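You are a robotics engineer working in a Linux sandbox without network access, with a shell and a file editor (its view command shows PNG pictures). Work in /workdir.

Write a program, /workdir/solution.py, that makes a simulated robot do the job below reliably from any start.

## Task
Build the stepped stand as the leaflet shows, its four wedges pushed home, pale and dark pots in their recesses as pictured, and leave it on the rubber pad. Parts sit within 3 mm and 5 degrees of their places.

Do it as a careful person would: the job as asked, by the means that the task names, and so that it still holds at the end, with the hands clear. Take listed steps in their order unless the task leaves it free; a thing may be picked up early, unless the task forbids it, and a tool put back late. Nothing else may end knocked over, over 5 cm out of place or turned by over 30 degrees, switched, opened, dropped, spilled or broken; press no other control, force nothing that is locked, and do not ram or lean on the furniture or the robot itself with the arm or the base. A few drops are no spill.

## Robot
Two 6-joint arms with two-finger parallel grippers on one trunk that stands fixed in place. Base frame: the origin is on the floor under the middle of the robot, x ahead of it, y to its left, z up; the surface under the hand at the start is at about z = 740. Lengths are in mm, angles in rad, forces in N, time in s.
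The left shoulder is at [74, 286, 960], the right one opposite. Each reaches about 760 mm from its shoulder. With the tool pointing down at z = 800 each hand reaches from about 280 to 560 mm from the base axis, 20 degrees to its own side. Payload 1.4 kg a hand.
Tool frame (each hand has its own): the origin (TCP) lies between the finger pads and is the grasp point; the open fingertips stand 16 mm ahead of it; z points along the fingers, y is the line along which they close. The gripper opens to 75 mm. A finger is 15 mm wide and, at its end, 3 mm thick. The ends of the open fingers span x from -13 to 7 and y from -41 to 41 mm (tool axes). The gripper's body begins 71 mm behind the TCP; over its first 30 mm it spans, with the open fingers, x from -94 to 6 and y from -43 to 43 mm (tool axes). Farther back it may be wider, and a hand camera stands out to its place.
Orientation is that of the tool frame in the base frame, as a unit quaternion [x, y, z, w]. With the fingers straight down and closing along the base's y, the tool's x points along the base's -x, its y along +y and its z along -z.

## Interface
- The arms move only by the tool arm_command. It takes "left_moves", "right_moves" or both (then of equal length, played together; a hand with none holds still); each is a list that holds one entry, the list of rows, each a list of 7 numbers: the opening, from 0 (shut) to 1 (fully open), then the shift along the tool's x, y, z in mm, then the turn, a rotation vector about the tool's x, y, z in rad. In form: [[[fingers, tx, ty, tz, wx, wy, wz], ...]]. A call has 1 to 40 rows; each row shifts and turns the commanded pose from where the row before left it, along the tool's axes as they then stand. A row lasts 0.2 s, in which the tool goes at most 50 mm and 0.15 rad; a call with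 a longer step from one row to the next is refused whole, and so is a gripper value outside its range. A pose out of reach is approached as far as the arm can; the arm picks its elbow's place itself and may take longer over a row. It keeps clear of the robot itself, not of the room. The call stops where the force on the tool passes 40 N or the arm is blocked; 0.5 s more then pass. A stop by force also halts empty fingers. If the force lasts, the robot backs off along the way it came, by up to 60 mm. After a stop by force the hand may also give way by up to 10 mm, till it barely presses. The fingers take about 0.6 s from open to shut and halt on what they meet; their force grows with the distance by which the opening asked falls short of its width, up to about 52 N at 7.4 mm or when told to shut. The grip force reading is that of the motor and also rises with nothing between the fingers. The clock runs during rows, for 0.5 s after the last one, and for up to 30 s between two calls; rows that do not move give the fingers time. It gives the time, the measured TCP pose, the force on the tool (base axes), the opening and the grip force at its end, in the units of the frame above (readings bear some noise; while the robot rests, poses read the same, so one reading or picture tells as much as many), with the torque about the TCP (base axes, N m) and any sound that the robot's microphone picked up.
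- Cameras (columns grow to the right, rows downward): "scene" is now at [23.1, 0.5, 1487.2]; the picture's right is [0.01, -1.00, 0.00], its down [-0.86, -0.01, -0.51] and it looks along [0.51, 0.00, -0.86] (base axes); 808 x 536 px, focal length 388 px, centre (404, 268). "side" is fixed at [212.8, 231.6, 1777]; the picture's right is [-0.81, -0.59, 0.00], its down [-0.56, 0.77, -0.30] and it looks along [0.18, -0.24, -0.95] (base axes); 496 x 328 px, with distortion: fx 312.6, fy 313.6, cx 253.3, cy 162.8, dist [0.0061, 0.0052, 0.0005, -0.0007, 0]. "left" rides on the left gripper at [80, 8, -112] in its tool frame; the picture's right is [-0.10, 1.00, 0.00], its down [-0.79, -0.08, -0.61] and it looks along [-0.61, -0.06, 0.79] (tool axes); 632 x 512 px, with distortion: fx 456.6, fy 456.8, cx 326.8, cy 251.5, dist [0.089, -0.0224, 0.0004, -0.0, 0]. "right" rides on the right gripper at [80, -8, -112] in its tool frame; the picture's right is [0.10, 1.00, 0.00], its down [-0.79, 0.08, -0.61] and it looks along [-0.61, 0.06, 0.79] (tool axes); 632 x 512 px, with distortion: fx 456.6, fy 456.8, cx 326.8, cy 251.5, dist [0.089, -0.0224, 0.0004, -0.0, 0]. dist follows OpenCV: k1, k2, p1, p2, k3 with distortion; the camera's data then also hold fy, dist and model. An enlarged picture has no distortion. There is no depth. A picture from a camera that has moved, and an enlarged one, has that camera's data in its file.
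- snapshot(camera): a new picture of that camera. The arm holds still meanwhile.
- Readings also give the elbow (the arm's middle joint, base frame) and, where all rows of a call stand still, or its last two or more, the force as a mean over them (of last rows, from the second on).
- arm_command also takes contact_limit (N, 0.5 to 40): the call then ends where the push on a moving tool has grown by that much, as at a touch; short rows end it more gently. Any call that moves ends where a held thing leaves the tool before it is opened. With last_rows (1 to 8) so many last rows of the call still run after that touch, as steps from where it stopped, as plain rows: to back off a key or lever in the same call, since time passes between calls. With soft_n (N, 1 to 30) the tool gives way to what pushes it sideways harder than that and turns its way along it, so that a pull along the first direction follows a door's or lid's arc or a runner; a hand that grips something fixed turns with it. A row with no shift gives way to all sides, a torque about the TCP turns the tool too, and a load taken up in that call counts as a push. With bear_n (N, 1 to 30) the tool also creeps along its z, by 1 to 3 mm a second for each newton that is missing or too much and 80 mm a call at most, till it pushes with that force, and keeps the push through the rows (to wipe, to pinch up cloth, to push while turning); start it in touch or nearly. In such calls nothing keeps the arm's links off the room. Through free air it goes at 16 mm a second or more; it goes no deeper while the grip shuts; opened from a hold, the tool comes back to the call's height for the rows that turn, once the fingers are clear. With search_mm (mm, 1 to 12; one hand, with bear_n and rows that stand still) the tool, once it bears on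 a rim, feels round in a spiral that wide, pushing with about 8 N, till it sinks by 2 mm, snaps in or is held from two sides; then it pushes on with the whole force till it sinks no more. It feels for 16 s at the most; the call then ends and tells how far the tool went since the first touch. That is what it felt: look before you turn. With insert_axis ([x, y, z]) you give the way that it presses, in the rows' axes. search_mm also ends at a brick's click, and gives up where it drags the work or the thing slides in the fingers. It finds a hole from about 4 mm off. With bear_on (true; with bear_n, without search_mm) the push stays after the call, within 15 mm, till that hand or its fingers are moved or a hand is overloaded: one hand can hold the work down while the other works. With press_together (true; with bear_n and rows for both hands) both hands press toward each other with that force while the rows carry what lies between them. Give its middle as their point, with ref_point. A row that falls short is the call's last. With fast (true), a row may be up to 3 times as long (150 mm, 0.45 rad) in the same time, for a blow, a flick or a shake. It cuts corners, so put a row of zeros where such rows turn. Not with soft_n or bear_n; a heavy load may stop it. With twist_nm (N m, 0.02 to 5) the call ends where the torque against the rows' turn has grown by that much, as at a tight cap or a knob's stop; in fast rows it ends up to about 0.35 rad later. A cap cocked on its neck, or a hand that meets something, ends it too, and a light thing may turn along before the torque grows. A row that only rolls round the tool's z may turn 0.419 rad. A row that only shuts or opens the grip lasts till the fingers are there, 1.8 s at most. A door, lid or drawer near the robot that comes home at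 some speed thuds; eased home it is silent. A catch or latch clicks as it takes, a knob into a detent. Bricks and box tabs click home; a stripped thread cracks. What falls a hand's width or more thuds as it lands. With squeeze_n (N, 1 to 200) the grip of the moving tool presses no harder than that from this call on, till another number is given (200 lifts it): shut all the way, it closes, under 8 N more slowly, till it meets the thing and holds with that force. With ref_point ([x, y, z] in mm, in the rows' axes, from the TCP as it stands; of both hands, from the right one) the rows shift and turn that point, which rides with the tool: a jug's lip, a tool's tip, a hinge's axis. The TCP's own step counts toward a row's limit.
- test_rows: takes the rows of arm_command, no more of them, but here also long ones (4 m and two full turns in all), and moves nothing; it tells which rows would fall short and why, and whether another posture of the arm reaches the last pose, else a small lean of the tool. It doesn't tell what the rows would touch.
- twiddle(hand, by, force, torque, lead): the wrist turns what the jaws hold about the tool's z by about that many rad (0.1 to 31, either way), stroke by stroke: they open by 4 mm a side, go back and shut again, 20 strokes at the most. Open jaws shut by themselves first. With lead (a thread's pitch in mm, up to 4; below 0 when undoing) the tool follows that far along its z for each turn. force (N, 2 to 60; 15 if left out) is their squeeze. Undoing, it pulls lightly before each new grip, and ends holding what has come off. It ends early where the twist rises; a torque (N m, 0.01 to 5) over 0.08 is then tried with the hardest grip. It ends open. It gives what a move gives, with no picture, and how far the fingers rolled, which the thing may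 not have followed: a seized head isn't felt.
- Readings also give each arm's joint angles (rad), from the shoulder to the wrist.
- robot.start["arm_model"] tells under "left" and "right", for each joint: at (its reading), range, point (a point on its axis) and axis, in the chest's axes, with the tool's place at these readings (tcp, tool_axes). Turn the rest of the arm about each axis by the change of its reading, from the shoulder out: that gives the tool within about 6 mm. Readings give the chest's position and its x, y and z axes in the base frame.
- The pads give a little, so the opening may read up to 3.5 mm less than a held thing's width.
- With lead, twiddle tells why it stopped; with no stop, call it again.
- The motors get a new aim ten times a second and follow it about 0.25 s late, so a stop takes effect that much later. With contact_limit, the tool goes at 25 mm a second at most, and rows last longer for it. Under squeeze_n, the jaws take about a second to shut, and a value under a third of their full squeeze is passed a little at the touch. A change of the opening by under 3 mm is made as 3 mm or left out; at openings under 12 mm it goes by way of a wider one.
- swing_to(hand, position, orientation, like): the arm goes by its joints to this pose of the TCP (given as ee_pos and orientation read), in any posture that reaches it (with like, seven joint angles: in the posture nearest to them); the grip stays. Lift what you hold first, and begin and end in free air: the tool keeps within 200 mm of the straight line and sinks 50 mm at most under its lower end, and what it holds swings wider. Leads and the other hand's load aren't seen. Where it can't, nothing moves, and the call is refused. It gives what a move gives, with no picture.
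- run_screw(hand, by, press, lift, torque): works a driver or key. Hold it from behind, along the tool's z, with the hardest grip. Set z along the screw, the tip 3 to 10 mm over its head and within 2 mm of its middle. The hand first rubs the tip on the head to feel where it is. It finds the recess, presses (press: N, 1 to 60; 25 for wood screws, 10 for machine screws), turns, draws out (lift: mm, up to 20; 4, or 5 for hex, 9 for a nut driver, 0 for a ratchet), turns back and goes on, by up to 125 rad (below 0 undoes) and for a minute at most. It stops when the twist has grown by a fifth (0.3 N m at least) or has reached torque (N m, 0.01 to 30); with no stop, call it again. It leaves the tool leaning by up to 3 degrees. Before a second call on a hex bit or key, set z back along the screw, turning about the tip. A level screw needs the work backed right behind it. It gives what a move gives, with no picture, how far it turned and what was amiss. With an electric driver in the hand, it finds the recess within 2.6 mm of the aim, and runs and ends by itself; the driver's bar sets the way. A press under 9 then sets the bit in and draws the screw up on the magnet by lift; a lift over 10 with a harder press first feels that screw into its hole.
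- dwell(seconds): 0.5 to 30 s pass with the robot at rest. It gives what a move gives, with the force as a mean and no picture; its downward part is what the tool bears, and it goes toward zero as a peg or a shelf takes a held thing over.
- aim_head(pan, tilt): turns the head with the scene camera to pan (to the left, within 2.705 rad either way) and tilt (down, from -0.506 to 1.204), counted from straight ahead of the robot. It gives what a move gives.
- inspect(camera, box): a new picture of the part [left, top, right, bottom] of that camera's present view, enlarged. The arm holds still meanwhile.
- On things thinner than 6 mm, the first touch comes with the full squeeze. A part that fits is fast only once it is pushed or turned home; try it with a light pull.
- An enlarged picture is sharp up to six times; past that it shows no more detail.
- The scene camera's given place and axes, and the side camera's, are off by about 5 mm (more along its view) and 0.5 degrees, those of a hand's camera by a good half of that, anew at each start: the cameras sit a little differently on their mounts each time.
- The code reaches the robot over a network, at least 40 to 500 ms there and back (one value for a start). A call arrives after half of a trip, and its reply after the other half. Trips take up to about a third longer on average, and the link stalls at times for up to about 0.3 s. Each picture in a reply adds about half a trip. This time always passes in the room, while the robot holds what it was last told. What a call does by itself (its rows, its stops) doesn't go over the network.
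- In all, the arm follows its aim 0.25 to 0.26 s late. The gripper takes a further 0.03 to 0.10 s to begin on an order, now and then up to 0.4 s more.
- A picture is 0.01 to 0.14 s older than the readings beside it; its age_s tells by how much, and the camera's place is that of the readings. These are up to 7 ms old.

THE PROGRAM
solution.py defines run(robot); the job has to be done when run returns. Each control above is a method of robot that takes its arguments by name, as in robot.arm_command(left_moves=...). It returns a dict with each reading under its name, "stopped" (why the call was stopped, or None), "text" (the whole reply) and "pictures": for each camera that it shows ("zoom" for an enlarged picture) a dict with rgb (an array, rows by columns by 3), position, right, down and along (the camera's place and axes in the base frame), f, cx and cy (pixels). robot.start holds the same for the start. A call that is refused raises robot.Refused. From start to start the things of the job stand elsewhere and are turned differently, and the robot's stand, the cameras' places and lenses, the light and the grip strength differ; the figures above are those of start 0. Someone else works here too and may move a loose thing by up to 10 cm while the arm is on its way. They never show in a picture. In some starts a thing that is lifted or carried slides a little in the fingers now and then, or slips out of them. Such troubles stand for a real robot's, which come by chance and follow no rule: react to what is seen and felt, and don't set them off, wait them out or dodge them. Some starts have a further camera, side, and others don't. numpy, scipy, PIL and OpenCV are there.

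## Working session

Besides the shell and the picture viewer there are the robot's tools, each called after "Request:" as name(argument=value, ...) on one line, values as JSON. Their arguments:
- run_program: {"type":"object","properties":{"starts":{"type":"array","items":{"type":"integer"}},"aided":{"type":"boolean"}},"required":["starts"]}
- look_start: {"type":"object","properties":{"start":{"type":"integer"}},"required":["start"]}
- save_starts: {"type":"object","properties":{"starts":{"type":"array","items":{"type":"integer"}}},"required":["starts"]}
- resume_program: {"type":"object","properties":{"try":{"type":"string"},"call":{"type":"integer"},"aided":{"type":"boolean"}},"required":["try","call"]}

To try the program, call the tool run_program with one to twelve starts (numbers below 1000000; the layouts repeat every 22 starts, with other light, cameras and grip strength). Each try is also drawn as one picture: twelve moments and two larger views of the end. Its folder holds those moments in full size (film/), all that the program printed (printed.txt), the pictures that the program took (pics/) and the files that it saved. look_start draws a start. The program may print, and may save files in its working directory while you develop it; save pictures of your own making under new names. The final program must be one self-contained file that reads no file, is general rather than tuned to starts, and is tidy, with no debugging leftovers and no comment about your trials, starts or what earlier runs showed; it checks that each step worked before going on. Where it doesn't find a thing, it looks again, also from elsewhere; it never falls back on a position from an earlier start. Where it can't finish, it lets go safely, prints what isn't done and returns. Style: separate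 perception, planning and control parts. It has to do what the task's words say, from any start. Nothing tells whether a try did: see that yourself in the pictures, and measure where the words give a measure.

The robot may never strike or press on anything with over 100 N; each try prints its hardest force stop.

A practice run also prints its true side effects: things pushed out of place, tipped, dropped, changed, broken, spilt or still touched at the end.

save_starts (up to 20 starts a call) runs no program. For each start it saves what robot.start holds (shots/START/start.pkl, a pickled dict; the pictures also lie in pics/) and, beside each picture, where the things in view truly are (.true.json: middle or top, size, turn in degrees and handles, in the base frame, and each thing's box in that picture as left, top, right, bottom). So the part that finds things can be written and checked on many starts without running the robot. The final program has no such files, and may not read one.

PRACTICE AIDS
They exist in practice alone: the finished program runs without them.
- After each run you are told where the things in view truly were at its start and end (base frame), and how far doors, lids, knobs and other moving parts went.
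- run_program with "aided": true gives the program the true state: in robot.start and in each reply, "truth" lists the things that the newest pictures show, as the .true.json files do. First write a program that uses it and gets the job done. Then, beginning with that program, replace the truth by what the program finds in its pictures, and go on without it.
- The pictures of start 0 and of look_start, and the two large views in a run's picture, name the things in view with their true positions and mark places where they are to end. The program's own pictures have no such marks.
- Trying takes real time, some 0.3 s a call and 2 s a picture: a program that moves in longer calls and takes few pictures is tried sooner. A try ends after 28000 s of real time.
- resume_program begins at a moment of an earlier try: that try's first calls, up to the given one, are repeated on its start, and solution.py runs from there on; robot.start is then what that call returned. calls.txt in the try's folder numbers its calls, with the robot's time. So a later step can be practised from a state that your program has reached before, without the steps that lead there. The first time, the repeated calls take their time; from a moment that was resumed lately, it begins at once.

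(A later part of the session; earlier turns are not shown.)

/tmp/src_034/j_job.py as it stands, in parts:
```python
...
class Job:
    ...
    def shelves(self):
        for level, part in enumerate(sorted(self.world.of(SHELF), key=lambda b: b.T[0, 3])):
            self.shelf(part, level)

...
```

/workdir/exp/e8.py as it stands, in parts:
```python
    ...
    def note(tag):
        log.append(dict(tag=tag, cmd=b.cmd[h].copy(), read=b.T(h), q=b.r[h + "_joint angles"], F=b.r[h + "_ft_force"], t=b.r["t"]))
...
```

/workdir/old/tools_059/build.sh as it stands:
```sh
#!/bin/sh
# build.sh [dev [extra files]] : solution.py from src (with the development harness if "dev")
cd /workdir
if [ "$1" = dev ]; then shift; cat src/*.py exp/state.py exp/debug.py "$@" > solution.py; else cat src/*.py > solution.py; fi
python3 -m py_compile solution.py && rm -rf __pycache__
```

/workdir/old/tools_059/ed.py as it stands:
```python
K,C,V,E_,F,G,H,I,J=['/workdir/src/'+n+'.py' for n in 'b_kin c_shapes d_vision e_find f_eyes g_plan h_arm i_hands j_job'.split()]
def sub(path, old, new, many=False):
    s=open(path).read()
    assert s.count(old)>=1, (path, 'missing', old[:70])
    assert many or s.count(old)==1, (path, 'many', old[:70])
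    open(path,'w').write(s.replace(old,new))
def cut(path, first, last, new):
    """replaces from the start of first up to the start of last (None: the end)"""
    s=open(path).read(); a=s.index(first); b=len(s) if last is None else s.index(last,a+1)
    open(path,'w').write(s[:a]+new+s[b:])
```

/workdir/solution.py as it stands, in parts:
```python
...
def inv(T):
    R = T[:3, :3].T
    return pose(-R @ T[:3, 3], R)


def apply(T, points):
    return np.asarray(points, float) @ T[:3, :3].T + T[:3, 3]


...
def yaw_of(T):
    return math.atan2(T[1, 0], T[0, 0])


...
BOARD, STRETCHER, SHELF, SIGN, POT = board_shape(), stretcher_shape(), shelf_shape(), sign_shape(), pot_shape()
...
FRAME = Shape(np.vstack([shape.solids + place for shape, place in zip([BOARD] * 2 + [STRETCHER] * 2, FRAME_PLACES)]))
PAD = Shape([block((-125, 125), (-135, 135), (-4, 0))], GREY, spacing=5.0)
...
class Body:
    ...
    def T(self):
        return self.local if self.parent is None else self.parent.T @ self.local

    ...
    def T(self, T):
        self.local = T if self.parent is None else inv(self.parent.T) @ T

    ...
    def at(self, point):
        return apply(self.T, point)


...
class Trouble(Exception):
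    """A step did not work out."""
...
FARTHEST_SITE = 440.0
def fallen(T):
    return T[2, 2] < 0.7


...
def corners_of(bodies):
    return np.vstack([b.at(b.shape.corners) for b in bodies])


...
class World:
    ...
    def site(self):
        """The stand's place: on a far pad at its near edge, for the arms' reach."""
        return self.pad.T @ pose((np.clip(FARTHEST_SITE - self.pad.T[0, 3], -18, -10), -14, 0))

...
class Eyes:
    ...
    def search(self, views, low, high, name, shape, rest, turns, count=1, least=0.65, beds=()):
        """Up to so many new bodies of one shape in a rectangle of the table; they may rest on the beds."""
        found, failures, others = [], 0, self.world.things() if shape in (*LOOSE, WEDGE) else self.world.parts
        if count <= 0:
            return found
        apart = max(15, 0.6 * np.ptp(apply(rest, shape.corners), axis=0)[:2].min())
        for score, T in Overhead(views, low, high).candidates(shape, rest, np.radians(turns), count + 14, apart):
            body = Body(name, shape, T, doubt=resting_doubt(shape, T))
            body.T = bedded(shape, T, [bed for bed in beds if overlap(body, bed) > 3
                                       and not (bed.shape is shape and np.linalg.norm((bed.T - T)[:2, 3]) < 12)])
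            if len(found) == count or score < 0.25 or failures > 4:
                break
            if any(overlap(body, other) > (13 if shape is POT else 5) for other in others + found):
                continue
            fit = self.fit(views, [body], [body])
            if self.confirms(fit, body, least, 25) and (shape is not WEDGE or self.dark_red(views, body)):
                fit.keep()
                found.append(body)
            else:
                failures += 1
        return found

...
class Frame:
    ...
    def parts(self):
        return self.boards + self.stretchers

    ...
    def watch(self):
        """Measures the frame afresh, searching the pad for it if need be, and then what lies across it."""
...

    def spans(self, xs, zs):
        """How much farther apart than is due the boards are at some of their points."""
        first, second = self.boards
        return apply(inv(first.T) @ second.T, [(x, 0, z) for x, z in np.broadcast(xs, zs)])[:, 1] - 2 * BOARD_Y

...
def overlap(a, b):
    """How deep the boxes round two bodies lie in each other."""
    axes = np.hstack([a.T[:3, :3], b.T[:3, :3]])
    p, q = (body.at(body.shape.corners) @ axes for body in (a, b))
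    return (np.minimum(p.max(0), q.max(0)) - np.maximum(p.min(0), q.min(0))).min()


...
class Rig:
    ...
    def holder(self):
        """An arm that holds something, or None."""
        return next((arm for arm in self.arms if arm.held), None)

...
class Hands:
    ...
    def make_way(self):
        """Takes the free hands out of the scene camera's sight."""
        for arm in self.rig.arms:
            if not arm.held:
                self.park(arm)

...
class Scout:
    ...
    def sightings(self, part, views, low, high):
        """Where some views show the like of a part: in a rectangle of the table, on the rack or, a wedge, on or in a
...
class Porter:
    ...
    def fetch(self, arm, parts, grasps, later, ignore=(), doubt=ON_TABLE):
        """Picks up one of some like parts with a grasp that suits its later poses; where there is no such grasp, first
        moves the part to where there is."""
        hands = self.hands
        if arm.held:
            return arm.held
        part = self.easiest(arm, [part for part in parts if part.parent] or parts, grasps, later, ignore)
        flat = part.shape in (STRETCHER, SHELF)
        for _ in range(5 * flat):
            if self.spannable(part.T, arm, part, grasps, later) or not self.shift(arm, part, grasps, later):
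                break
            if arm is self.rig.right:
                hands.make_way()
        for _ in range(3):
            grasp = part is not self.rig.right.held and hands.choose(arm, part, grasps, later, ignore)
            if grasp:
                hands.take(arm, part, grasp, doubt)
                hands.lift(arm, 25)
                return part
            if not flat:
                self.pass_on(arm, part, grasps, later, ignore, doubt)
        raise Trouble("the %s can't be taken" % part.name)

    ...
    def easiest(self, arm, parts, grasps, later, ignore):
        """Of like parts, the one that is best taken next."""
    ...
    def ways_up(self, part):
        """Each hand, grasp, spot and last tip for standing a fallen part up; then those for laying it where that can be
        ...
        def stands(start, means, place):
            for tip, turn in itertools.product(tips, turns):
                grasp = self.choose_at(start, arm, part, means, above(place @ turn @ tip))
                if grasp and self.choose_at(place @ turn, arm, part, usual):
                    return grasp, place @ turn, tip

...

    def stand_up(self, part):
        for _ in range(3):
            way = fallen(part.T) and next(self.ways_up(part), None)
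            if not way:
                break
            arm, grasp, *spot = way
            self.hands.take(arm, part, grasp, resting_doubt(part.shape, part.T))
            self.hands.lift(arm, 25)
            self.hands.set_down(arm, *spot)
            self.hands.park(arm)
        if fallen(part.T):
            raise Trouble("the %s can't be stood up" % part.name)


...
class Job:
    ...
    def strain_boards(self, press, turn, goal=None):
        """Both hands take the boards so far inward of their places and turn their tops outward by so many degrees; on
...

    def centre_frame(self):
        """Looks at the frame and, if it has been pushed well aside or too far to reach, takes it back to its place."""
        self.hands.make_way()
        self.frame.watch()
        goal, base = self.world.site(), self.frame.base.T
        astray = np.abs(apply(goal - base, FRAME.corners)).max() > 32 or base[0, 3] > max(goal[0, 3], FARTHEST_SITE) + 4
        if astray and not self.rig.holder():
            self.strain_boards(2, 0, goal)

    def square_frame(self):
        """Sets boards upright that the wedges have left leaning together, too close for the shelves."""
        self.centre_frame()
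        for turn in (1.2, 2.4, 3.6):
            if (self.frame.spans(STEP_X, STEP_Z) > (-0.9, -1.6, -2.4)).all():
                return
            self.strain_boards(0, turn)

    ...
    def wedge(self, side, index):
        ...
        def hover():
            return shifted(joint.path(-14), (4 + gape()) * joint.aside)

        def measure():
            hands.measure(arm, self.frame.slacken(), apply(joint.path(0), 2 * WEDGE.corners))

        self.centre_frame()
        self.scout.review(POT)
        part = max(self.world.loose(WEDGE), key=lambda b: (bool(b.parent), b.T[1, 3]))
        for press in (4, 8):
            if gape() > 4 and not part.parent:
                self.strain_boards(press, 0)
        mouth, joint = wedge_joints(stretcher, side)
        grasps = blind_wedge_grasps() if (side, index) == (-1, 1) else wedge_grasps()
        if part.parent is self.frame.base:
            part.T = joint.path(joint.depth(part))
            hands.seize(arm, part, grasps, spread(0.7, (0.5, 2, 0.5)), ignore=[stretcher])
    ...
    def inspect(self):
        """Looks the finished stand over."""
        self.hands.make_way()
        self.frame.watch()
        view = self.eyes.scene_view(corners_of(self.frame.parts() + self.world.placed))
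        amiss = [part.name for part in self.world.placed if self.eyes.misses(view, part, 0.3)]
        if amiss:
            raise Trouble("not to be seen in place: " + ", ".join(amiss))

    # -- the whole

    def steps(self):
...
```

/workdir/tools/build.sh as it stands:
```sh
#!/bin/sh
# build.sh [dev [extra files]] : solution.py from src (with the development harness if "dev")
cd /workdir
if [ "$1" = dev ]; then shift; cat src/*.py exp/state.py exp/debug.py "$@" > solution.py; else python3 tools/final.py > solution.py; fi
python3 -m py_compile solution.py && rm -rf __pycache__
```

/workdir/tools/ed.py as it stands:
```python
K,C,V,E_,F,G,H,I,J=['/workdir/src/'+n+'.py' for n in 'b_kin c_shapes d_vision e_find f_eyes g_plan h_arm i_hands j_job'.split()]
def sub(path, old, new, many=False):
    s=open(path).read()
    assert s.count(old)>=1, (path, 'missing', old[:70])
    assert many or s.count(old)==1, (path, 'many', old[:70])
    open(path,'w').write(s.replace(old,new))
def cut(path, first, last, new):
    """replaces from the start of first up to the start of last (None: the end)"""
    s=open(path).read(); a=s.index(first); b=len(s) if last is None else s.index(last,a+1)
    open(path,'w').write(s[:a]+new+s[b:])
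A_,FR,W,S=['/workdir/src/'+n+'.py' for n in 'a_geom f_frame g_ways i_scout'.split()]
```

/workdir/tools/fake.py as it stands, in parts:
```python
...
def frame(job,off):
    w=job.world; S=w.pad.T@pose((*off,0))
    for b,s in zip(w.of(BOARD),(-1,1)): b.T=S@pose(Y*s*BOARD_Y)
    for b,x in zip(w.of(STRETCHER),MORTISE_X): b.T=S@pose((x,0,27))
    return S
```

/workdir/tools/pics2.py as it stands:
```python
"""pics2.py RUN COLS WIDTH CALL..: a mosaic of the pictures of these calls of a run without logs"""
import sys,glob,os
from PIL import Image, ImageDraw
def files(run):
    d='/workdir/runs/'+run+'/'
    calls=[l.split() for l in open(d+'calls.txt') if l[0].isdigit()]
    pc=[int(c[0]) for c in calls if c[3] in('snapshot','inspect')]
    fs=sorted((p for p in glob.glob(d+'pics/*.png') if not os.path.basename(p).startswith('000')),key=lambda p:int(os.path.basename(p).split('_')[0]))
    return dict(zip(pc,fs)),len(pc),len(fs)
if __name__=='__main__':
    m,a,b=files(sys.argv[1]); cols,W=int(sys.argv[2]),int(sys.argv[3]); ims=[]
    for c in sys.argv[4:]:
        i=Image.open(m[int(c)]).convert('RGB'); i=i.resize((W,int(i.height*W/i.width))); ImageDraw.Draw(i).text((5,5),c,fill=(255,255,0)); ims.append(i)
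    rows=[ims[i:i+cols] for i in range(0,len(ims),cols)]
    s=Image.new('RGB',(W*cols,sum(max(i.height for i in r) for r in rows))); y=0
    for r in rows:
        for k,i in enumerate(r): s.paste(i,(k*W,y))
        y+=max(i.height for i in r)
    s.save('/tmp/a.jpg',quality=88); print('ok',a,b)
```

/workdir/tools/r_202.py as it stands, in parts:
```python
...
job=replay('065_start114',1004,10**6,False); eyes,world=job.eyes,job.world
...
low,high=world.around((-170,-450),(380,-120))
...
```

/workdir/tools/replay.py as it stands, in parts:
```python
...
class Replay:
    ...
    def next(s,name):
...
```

```bash
cd /workdir; cp solution.py old/solution_068.py; python3 - <<'E'
exec(open('/workdir/tools/ed.py').read())
sub(F,"np.radians(turns), count + 14, apart)","np.radians(turns), count + 20, apart)")
sub(F,"score < 0.25 or failures > 4:","score < 0.25 or failures > 7:")
sub(F,"(13 if shape is POT else 5)","(24 if shape is POT else 5)")
sub(FR,'''    def spans(self, xs, zs):''','''    def overhang(self):
        """How far the boards stand out over the pad's edge."""
        return (np.abs(apply(inv(self.world.pad.T), corners_of(self.boards))[:, :2]) - PAD.high[:2]).max()

    def spans(self, xs, zs):''')
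cut(J,'''    def centre_frame(self):''','''        for turn in (1.2, 2.4, 3.6):''','''    def centre_frame(self, for_good=False):
        """Looks at the frame and takes it back to its place if it has been pushed well aside or too far to reach; where it
        is to stay for good, also if it is askew or over the pad's edge."""
        self.hands.make_way()
        self.frame.watch()
        goal, base = self.world.site(), self.frame.base.T
        astray = np.abs(apply(goal - base, FRAME.corners)).max() > 32 or base[0, 3] > max(goal[0, 3], FARTHEST_SITE) + 4
        untidy = abs(yaw_of(inv(goal) @ base)) > math.radians(3.2) or self.frame.overhang() > 4
        self.note("centre", P6(inv(goal) @ base), self.frame.overhang())
        if (astray or for_good and untidy) and not self.rig.holder():
            self.strain_boards(2, 0, goal)

    def square_frame(self):
        """Centres the frame and sets boards upright that the wedges have left leaning together, too close for the shelves."""
        self.centre_frame(for_good=True)
''')
sub(J,'''        if amiss:
            raise Trouble("not to be seen in place: " + ", ".join(amiss))
''','''        if amiss:
            raise Trouble("not to be seen in place: " + ", ".join(amiss))
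        if self.frame.overhang() > 20:
            raise Trouble("the stand has slid off the pad")
''')
sub(J,"key=lambda b: (bool(b.parent), b.T[1, 3]))","key=lambda b: (bool(b.parent), not fallen(b.T), b.T[1, 3]))")
sub(S,'''        part = self.easiest(arm, [part for part in parts if part.parent] or parts, grasps, later, ignore)
''','''        parts = [b for b in parts if b.parent] or [b for b in parts if not fallen(b.T)] or parts
        part = self.easiest(arm, parts, grasps, later, ignore)
        if not (part.parent or self.stand_up(part)):
            raise Trouble("the %s can't be stood up" % part.name)
''')
sub(S,'''    def stand_up(self, part):
        for _ in range(3):''','''    def stand_up(self, part):
        """Stands a part up if it has fallen and there is room to take it; tells whether it stands."""
        for _ in range(3):''')
sub(S,'''        if fallen(part.T):
            raise Trouble("the %s can't be stood up" % part.name)
''','''        return not fallen(part.T)
''')
E
cd tools; cat > r_tmp.py <<'E'
from r_202 import *
world.parts.remove(part)
t=time.time()
found=list(job.scout.sightings(part,[V(944),V(945)],np.array([250,-450]),np.array([560,-180])))
print('%.0fs'%(time.time()-t),[(b.at(POT.middle),fallen(b.T)) for b in found])
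part.T=found[0].T; world.parts.append(part)
t=time.time(); way=next(job.porter.ways_up(part),None)
print('%.0fs'%(time.time()-t),way and (way[0].side,way[1].merit,way[2][:3,3],len(way)))
print(job.frame.overhang())
E
python3 r_tmp.py 2>&1 | tail -3
```

```text
3s [(array([ 430.6, -300.2,  761.8]), np.True_)]
1s ('right', -4.5, array([ 381.9, -315.4,  740. ]), 4)
-11.068226634337066
```

```bash
cd /workdir; python3 - <<'E'
exec(open('/workdir/tools/ed.py').read())
sub(F,'''            if any(overlap(body, other) > (24 if shape is POT else 5) for other in others + found):
''','''            if any(overlap(body, other) > deepest for other in others + found):
''')
sub(F,'''        apart = max(15, 0.6''','''        deepest = 5 if shape is not POT else 24 if fallen(rest) else 13
        apart = max(15, 0.6''')
E
cd tools; python3 r_tmp.py 2>&1 | tail -3 | head -1; python3 dry.py 9 2>&1 | tail -1 | cut -c1-80; cd ..; tools/build.sh; python3 tools/unused.py solution.py; python3 tools/attrs.py solution.py; awk 'length>125' solution.py; tools/build.sh dev; cp -r src old/src_069
```

```text
2s [(array([ 430.6, -300.2,  761.8]), np.True_)]
9 None [365. -50.] 45s ok lsh30/-1(0.67) lsh30/-1(0.45) lsh30/-1(0.53) lsi55/-4(
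unused []
undefined []
        """Centres the frame and sets boards upright that the wedges have left leaning together, too close for the shelves."""
```

```bash
cd /workdir && ls src tools old | head -100 && grep -n "Centres the frame and sets boards" src/j_job.py && wc -l src/*.py
```

```text
old:
exp_059
solution_068.py
src_035
src_037
src_038
src_040
src_044
src_049
src_050
src_052
src_058
src_059
src_060
src_060b
src_065
src_067
src_068
src_069
tools_059

src:
a_geom.py
b_kin.py
c_shapes.py
d_vision.py
e_find.py
f_eyes.py
f_frame.py
g_plan.py
g_ways.py
h_arm.py
i_hands.py
i_scout.py
j_job.py

tools:
T4.npy
attrs.py
b1.py
b2.py
b3.py
b4.py
b5.py
brief.sh
build.sh
bundle.py
cam7.pkl
crop.py
dev.py
dry.py
dry2.py
ed.py
fake.py
falls.py
final.py
flex.py
ft.py
ft2.py
innov.py
ins.py
k1.py
k2.py
layouts.pkl
lean.py
m1.py
m2.py
m3.py
mont.py
mosaic.py
ms.py
notes.sh
p1.py
p2.py
p3.py
p4.py
p5.py
p6.py
pic.py
pics2.py
py
qs.py
r_202.py
r_tmp.py
r_tmp2.py
rect.py
replay.py
resume.sh
scene.py
scene7.py
score.py
score2.py
sg1.py
sg2.py
span.sh
sv.py
t.py
t1.py
t106.py
205:        """Centres the frame and sets boards upright that the wedges have left leaning together, too close for the shelves."""
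    84 src/a_geom.py
   145 src/b_kin.py
   218 src/c_shapes.py
   283 src/d_vision.py
    61 src/e_find.py
   286 src/f_eyes.py
    91 src/f_frame.py
   167 src/g_plan.py
   199 src/g_ways.py
   207 src/h_arm.py
   315 src/i_hands.py
   369 src/i_scout.py
   446 src/j_job.py
  2871 total
```

```bash
cd /workdir && cat src/j_job.py
```

```text
# ---------------------------------------------------------------- the job

SCOOP = 12.0


class Job:
    """The leaflet's steps."""

    def __init__(self, robot):
        self.rig, self.world = Rig(robot), World()
        self.eyes = Eyes(self.rig, self.world)
        self.frame = Frame(self.world, self.eyes)
        self.hands = Hands(self.rig, self.world, self.eyes)
        self.scout = Scout(self.hands, self.frame)
        self.porter = Porter(self.hands, self.frame, self.scout)
        self.left, self.right = self.rig.arms
        self.pale = []

    # -- the frame

    def hold(self, arm, board, later=(), doubt=spread((1, 1, 0.2), (1.5, 0.1, 0.5))):
        """Gets hold of a board where it stands."""
        if arm.held is not board:
            self.hands.seize(arm, board, board_grasps(), doubt, later)

    def stand_board(self, arm, board, T):
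        """Stands a board on the pad, and keeps hold of it."""
        hands = self.hands
        if arm.held is not board:
            self.hold(arm, board, [T], spread((2, 1, 0.1), (2, 0.1, 0.5)))
            hands.lift(arm, 30)
        hands.carry(arm, lambda: shifted(T, Z * 14), lambda: hands.measure(arm, scene=board.at(BOARD.corners)))
        hands.bring(arm, shifted(T, Z * 3))
        arm.load = None
        arm.glide([hands.tool_for(arm, shifted(T, -Z * 3))], 0.1)

    def first_board(self):
        self.stand_board(self.right, self.frame.boards[0], self.frame.base.T @ pose(-Y * BOARD_Y))

    def stretcher(self, x):
        """The left hand pushes a stretcher through a mortise of the board that the right hand holds."""
        hands, arm, board = self.hands, self.left, self.frame.boards[0]
        tip = -Y * TENON_END

        def place(depth, up=1.0, droop=3.0):
            return board.T @ in_mortise(x, depth, up, droop)

        def measure():
            board.doubt, board.surprise = spread(0.3, 0.15), spread(1.5, 0.7)
            hands.measure(arm, [board], corners_of([board, part]))

        self.hold(self.right, board)
        later = [place(-20, 0), place(TENON, 0)]
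        self.scout.review(STRETCHER)
        part = self.porter.fetch(arm, self.world.loose(STRETCHER), stretcher_grasps(), later)
        hands.carry(arm, lambda: place(-20, 4), measure)
        joint = Joint(place, 16, Z, (1.1, 2.4), tip, -board.T[:3, 1], push=(3, 3), enough=2)
        hands.insert(arm, joint, measure)
        for beyond in (3, 7, 12):
            arm.glide([hands.tool_for(arm, place(TENON + beyond, 0.3))], 0.15)
            measure()
            self.note("home", joint.depth(part), arm.force)
            if joint.depth(part) > TENON - 1.5:
                break
        arm.glide([hands.tool_for(arm, place(TENON + 2, 0, DROOP))], 0.15)
        measure()
        self.note("lowered", apply(inv(board.T), part.at(tip)), arm.force)
        hands.let_go(arm)
        self.world.placed.append(part)

    def second_board(self):
        if self.right.held is self.frame.boards[0]:
            self.hands.let_go(self.right)
        self.hands.park(self.left)
        self.stand_board(self.right, self.frame.boards[1], self.frame.base.T @ pose(Y * (TENON_END + 15)))
        self.hands.let_go(self.right)
        self.frame.stretchers = sorted(self.world.of(STRETCHER), key=lambda b: b.T[0, 3])

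    def raise_tenons(self):
        """Tilts the first board back until the stretchers' free ends are higher than the second board's mortises."""
        hands, arm, first, stretchers = self.hands, self.right, self.frame.boards[0], self.frame.stretchers
        for part, x in zip(stretchers, MORTISE_X):
            part.parent, part.local = first, in_mortise(x, TENON, 0, DROOP)
        upright, tilt = standing(first.T), 5.0
        for _ in range(6):
            T = turned(upright, upright[:3, 0] * math.radians(tilt), apply(upright, -6 * Y))
            arm.glide([hands.tool_for(arm, shifted(T, -4 * Z))], 0.15)
            self.frame.measure_tenons(arm)
            short = PAD_Z + 31 - self.frame.tenon_ends()[:, 2].mean()
            self.note("tilt", tilt, P6(first.T), short, *[P6(p.local) for p in stretchers], TRUE("stretcher"))
            if short < 1.5:
                return
            tilt += min(4.5, short / 3.3)
        raise Trouble("the stretchers' ends don't rise")

    def thread_on(self):
        """The second board leans back, reaches under the tenons' ends with its mortises' lower edges, scoops them up
        and straightens over them."""
        hands, arm, second = self.hands, self.left, self.frame.boards[1]
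        edges = np.array([(x, -6, MORTISE_Z - 7) for x in MORTISE_X])
        edge = edges.mean(0)

        def level():
            ends = self.frame.tenon_ends()
            along = unit((ends[1] - ends[0]) * (1, 1, 0))
            return pose(ends.mean(0), np.array([along, np.cross(Z, along), Z]).T)

        def place(depth, up, lean, frame=None):
            return (level() if frame is None else frame) @ pose((0, -depth, up), rot(X * -math.radians(lean))) @ pose(-edge)

        def depths():
            return -apply(inv(level()), second.at(edges))[:, 1]

        self.hold(self.right, self.frame.boards[0])
        leaning = second.T @ pose(Z * 6, rot(X * -math.radians(SCOOP)))
        self.hold(arm, second, [self.frame.base.T @ pose(Y * BOARD_Y), leaning])
        self.raise_tenons()
        arm.bear()
        arm.glide([shifted(arm.tool.T, Z * 8)], 0.3)
        for reach in (1.9, 1.9, 1.2, 2.6, 1.9, 1.2, 2.6):
            hands.bring(arm, place(-5, -3.5, SCOOP), edge, 2.0)
            self.frame.measure_tenons(arm)
            for _ in range(5):
                hands.bring(arm, place(reach, -3.5, SCOOP), edge, 0.7)
                self.frame.measure_tenons(arm)
                miss = apply(inv(place(reach, -3.5, SCOOP)), second.at(edge)) - edge
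                self.note("reach", depths(), miss)
                if np.abs(depths() - reach).max() < 0.8 and np.abs(miss).max() < 1.6:
                    break
            frame = level()
            arm.glide([hands.tool_for(arm, place(*stage, frame)) for stage in
                       ((reach, 3.5, SCOOP), (5, 3.5, SCOOP / 2), (10, 2.5, 0), (16, 1.5, -1))], 0.1)
            self.frame.measure_tenons(arm, 0.5)
            self.note("scooped", depths(), arm.force, TRUE("stretcher"), TRUE("board"))
            if depths().min() > 8:
                return
            arm.glide([hands.tool_for(arm, place(-6, 1.5, 0, frame))], 0.15)
            for part, x in zip(self.frame.stretchers, MORTISE_X):
                part.local = in_mortise(x, TENON, 0, DROOP)
        raise Trouble("the second board does not go onto the tenons")

    def close_frame(self):
        """Both hands push the boards home against the stretchers' shoulders."""
        hands, left, right = self.hands, self.left, self.right
        (first, second), stretchers = self.frame.boards, self.frame.stretchers
        left.glide([shifted(left.tool.T, -10 * first.T[:3, 1])], 0.15)
        upright = standing(first.T)
        right.glide([hands.tool_for(right, shifted(upright, -4 * Z))], 0.15)
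        for part, x in zip(stretchers, MORTISE_X):
            part.local = in_mortise(x, TENON, 0, -0.5)
        for beyond in (3, 7, 11, 15, 19):
            left.glide([hands.tool_for(left, upright @ pose((0, 2 * BOARD_Y - beyond, 1.5)))], 0.15)
            self.frame.measure_tenons(left, 0.5)
            gape = self.frame.spans(MORTISE_X, MORTISE_Z).max()
            self.note("spans", beyond, gape, P6(inv(first.T) @ second.T), left.force)
            if beyond > 7 and gape < 0.7:
                break
        if gape > 3:
            raise Trouble("the frame does not close")
        middle = between(first.T, second.T, 0.5)
        hands.let_go(left)
        hands.let_go(right)
        hands.park(left)
        hands.park(right)
        self.frame.base.T = standing(middle)
        self.frame.watch()

    def strain_boards(self, press, turn, goal=None):
        """Both hands take the boards so far inward of their places and turn their tops outward by so many degrees; on
        the way they may carry the frame to a goal."""
        hands, arms, start = self.hands, (self.right, self.left), self.frame.base.T
        goal = start if goal is None else goal
        way = np.abs(apply(goal - start, FRAME.corners)).max()
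        try:
            for arm, board, place in zip(arms, self.frame.boards, FRAME_PLACES):
                self.hold(arm, board, [goal @ pose(place)])
            for share, arm in itertools.product(np.linspace(0, 1, 4 + int(way / 5))[1:], arms):
                base = shifted(between(start, goal, share), Z * 7 * (way > 0 and share < 1))
                outward = rot(X * -arm.sign * math.radians(share * turn))
                joint = pose((0, arm.sign * (BOARD_Y - share * press), MORTISE_Z), outward)
                arm.glide([hands.tool_for(arm, base @ joint @ pose(-Z * MORTISE_Z))], 0.15)
        finally:
            for arm in arms:
                if arm.held:
                    hands.let_go(arm)
        self.frame.base.T = goal
        self.hands.make_way()
        self.frame.watch()

    def centre_frame(self, for_good=False):
        """Looks at the frame and takes it back to its place if it has been pushed well aside or too far to reach; where it
        is to stay for good, also if it is askew or over the pad's edge."""
        self.hands.make_way()
        self.frame.watch()
        goal, base = self.world.site(), self.frame.base.T
        astray = np.abs(apply(goal - base, FRAME.corners)).max() > 32 or base[0, 3] > max(goal[0, 3], FARTHEST_SITE) + 4
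        untidy = abs(yaw_of(inv(goal) @ base)) > math.radians(3.2) or self.frame.overhang() > 4
        self.note("centre", P6(inv(goal) @ base), self.frame.overhang())
        if (astray or for_good and untidy) and not self.rig.holder():
            self.strain_boards(2, 0, goal)

    def square_frame(self):
        """Centres the frame and sets boards upright that the wedges have left leaning together, too close for the shelves."""
        self.centre_frame(for_good=True)
        for turn in (1.2, 2.4, 3.6):
            self.note("narrow", self.frame.spans(STEP_X, STEP_Z))
            if (self.frame.spans(STEP_X, STEP_Z) > (-0.9, -1.6, -2.4)).all():
                return
            self.strain_boards(0, turn)

    # -- wedges, shelves, sign and pots

    def leave(self, arm, joint, bearer, depth=None, way=Z * HOVER):
        """Lets a part go, at home or at the given depth, and makes sure that it sits in its joint."""
        part = arm.held
        self.hands.let_go(arm, bearer, way)
        part.T = joint.path(joint.home if depth is None else depth)
        part.doubt, part.surprise = spread(1, 0.7), spread(3, 4)
        seen = self.eyes.look(arm, [part, *self.frame.slacken()[:1]], [], corners_of([part]), [part], 0.25)
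        self.note("left", part.name, bool(seen), joint.depth(part), P6(inv(joint.path(joint.home)) @ part.T), TRUE(part.name))
        if not seen and self.eyes.misses(self.eyes.scene_view(corners_of([part])), part, 0.3):
            part.attach(None)
            raise Lost(part)
        if not joint.seats(part):
            raise Trouble("the %s does not sit in its place" % part.name)
        self.world.placed.append(part)

    def wedge(self, side, index):
        """Drives a wedge into the slot at one side of a stretcher."""
        hands, stretcher, arm = self.hands, self.frame.stretchers[index], self.left if side > 0 else self.right

        def gape():
            return max(0, *self.frame.spans(MORTISE_X[index], (MORTISE_Z, STEP_Z[0])))

        def hover():
            return shifted(joint.path(-14), (4 + gape()) * joint.aside)

        def measure():
            hands.measure(arm, self.frame.slacken(), apply(joint.path(0), 2 * WEDGE.corners))

        self.centre_frame()
        self.scout.review(POT)
        part = max(self.world.loose(WEDGE), key=lambda b: (bool(b.parent), not fallen(b.T), b.T[1, 3]))
        for press in (4, 8):
            self.note("gape", gape())
            if gape() > 4 and not part.parent:
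                self.strain_boards(press, 0)
        mouth, joint = wedge_joints(stretcher, side)
        grasps = blind_wedge_grasps() if (side, index) == (-1, 1) else wedge_grasps()
        if part.parent is self.frame.base:
            part.T = joint.path(joint.depth(part))
            hands.seize(arm, part, grasps, spread(0.7, (0.5, 2, 0.5)), ignore=[stretcher])
        else:
            self.porter.fetch(arm, [part], grasps, [hover(), shifted(joint.path(WEDGE_HOME), gape() * joint.aside)],
                              self.world.of(WEDGE_HOLDER) + [stretcher], spread((1, 1, 0.1), 1.5))
            hands.carry(arm, hover, measure)
            try:
                hands.insert(arm, mouth, measure)
            except Trouble:
                self.frame.watch()
                if not mouth.holds(part):
                    raise
        with contextlib.suppress(Trouble):    # once the slot holds the wedge, drawing it out would lift the frame
            for vigour, lack in ((1.0, 0.3), (1.4, 0.8), (1.8, 1.8), (2.2, 0)):
                hands.drive(arm, joint, vigour=vigour)
                measure()
                self.note("driven", joint.depth(part), joint.miss(part), TRUE(part.name))
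                if joint.depth(part) > WEDGE_HOME - lack or np.linalg.norm(joint.miss(part)) > 5.5:
                    break
        self.leave(arm, joint, self.frame.base, min(joint.depth(part), WEDGE_HOME + 3), Z * 25 + Y * side * 10)

    def shelf_arm(self, poses):
        """The left arm, unless it would barely reach a shelf's poses and the right one can have the shelf raked to it."""
        part = self.world.loose(SHELF)[0]
        spot = pose((self.world.pad.T[0, 3] - 100, *part.T[1:3, 3]), part.T[:3, :3])

        def slack(arm):
            grasp = self.porter.spannable(spot, arm, part, shelf_grasps(arm.sign), poses(arm))
            return min(arm.slack(T @ grasp.closed) for T in poses(arm)) if grasp else -1.0

        if len(self.world.loose(SHELF)) > 1 or slack(self.left) > AMPLE_SLACK:
            return self.left
        self.hands.make_way()
        return max(self.rig.arms, key=slack)

    def shelf(self, level):
        """Lays a shelf over the tabs of one step."""
        hands, x, z = self.hands, STEP_X[level], STEP_Z[level] + 10
        if level == 0 and not self.rig.holder():
            self.square_frame()
        self.scout.review(SHELF)
        first, second = end_joints(self.frame, x, z, (0.9, 3.0), rock=(2.8, 0.7))

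        def poses(arm):
            return [self.frame.bridge(x - 6, z, (-14, -10)[::arm.sign]), first.path(-5), second.path(10)]

        def measure():
            hands.measure(arm, self.frame.slacken()[:3], corners_of([arm.held]))

        arm = self.rig.holder() or self.shelf_arm(poses)
        self.porter.fetch(arm, self.world.loose(SHELF), shelf_grasps(arm.sign), poses(arm))
        hands.carry(arm, lambda: poses(arm)[0], measure)
        hands.insert(arm, first, measure)
        hands.insert(arm, second, measure)
        self.leave(arm, second, self.frame.base)

    def sign(self):
        """Lowers the sign through the posts' forks until its notches sit on them."""
        hands, part = self.hands, self.world.of(SIGN)[0]
        self.hands.make_way()
        self.frame.watch()
        joints = forks, first, second = fork_joint(self.frame), *end_joints(self.frame, POST_X, SLOT_Z, (1.0, 3), enough=2)
        if self.frame.base.T[0, 3] > FARTHEST_SITE - 15:    # the slots' play gives the hand some more reach
            for joint in joints:
                joint.tilt(Y * math.radians(-3), Z * 19)

        def measure():
            hands.measure(arm, self.frame.slacken()[:3], corners_of([part]))

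        def fitness(arm):
            grasp = hands.choose(arm, part, sign_grasps(arm.sign), later)
            if not grasp:
                return -np.inf
            return grasp.merit + 2 * arm.sign + 200 * min(AMPLE_SLACK, *(arm.slack(T @ grasp.closed) for T in later))

        later = [forks.path(-12), first.path(-5), second.path(NOTCH_DEPTH)]
        arm = self.rig.holder() or max(self.rig.arms, key=fitness)
        self.porter.fetch(arm, [part], sign_grasps(arm.sign), later, doubt=spread((1, 3, 0.1), (0.1, 2, 0.5)))
        hands.carry(arm, lambda: forks.path(-12), measure)
        self.eyes.place_lengthwise(part)
        for joint in joints:
            hands.insert(arm, joint, measure)
        self.leave(arm, second, self.frame.base)
        hands.park(arm)

    def sort_pots(self):
        """Tells the three pale pots from the dark ones."""
        self.scout.review(POT)
        pots = self.world.of(POT)
        view = self.eyes.scene_view(corners_of(pots))
        pots.sort(key=lambda part: np.median(self.eyes.colours(view, part).mean(1)))
        self.note("shades", *[np.median(self.eyes.colours(view, part).mean(1)) for part in pots])
        self.pale = pots[3:]

    def pot(self, level, side):
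        """Sets a pot of the leaflet's colour into one recess."""
        hands, arm = self.hands, self.right
        shelf = sorted(self.world.of(SHELF), key=lambda b: b.T[2, 3])[level]
        joint = recess_joint(self.frame, shelf, side)
        later = [joint.path(-10), joint.path(joint.home)]

        def measure():
            hands.measure(arm, self.frame.slacken()[:1])

        self.hands.make_way()
        self.frame.watch()
        self.scout.review(POT)
        pots = [part for part in self.world.loose(POT) if (part in self.pale) == (PALE_SIDE[level] == side)]
        self.porter.fetch(arm, pots, pot_grasps(), later)
        hands.carry(arm, lambda: joint.path(-12) @ pose(-4 * X), measure)
        hands.insert(arm, joint, measure)
        self.leave(arm, joint, shelf)

    def inspect(self):
        """Looks the finished stand over."""
        self.hands.make_way()
        self.frame.watch()
        view = self.eyes.scene_view(corners_of(self.frame.parts() + self.world.placed))
        amiss = [part.name for part in self.world.placed if self.eyes.misses(view, part, 0.3)]
        if amiss:
            raise Trouble("not to be seen in place: " + ", ".join(amiss))
        if self.frame.overhang() > 20:
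            raise Trouble("the stand has slid off the pad")

    # -- the whole

    def steps(self):
        """The steps in the leaflet's order, each after the name of what it does."""
        return [("finding the kit", step) for step in (self.scout.start_up, self.scout.survey, self.scout.warm_up)] \
            + [("the first board", self.first_board)] \
            + [("the stretchers", self.stretcher, x) for x in MORTISE_X[::-1]] \
            + [("the second board", step) for step in (self.second_board, self.thread_on, self.close_frame)] \
            + [("the wedges", self.scout.find_wedges)] \
            + [("the wedges", self.wedge, side, index) for index in (0, 1) for side in (-1, 1)] \
            + [("the shelves", self.shelf, level) for level in range(3)] \
            + [("the sign", self.sign), ("the pots", self.sort_pots)] \
            + [("the pots", self.pot, level, side) for level in range(3) for side in (1, -1)] \
            + [("the last check", self.inspect)]

    def attempt(self, step, *arguments):
        """Does a step; after a mishap, finds what went astray or backs off, and does it again."""
        mishap = None
        for _ in range(7):
            try:
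                if mishap:
                    self.recover(mishap)
                return step(*arguments)
            except (Trouble, ValueError) as trouble:
                self.note("TROUBLE", trouble, *([P6(trouble.part.T), TRUE(trouble.part.name)] if isinstance(trouble, Lost) else []))
                mishap = trouble
        raise mishap

    def recover(self, mishap):
        """Backs off, measures the frame afresh, finds what was lost and stands up what has fallen."""
        part = mishap.part if isinstance(mishap, Lost) else None
        for arm in self.rig.arms:
            if part and arm.held is part:
                self.hands.forget(arm)
        if self.world.pad:
            for arm in self.rig.arms:
                if not (arm.held and arm.held.shape is BOARD):
                    self.hands.withdraw(arm)
            self.hands.make_way()
        if self.frame.closed():
            self.frame.watch()
        if part:
            self.scout.find(part)
        self.note("found", part and P6(part.T))
        for part in self.world.loose(POT, WEDGE):
            if not part.parent:
                self.porter.stand_up(part)

    def give_up(self, reason, undone):
        """Says what is left to do, frees the hands and takes them clear."""
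        print("Stopped: %s. Not done: %s." % (reason, ", ".join(dict.fromkeys(undone))))
        for arm in self.rig.arms:
            with contextlib.suppress(Trouble, ValueError):
                if arm.held:
                    self.hands.lay_aside(arm)
                if self.world.pad:
                    self.hands.park(arm)

    def run(self):
        steps = self.steps()
        for index, (_, *step) in enumerate(steps):
            try:
                self.attempt(*step)
            except Exception as trouble:
                return self.give_up(trouble, [name for name, *_ in steps[index:]])
        print("The stand is built.")


def run(robot):
    Job(robot).run()
```

```bash
cd /workdir && python3 - <<'E'
exec(open('/workdir/tools/ed.py').read())
sub(J,'"""Centres the frame and sets boards upright that the wedges have left leaning together, too close for the shelves."""','"""Centres the frame, and rights boards that the wedges have left leaning too close together for the shelves."""')
E
tools/build.sh && awk 'length>125' solution.py | wc -l && python3 tools/unused.py solution.py; python3 tools/attrs.py solution.py; tools/build.sh dev; wc -l solution.py
```

```text
0
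unused []
undefined []
3004 solution.py
```

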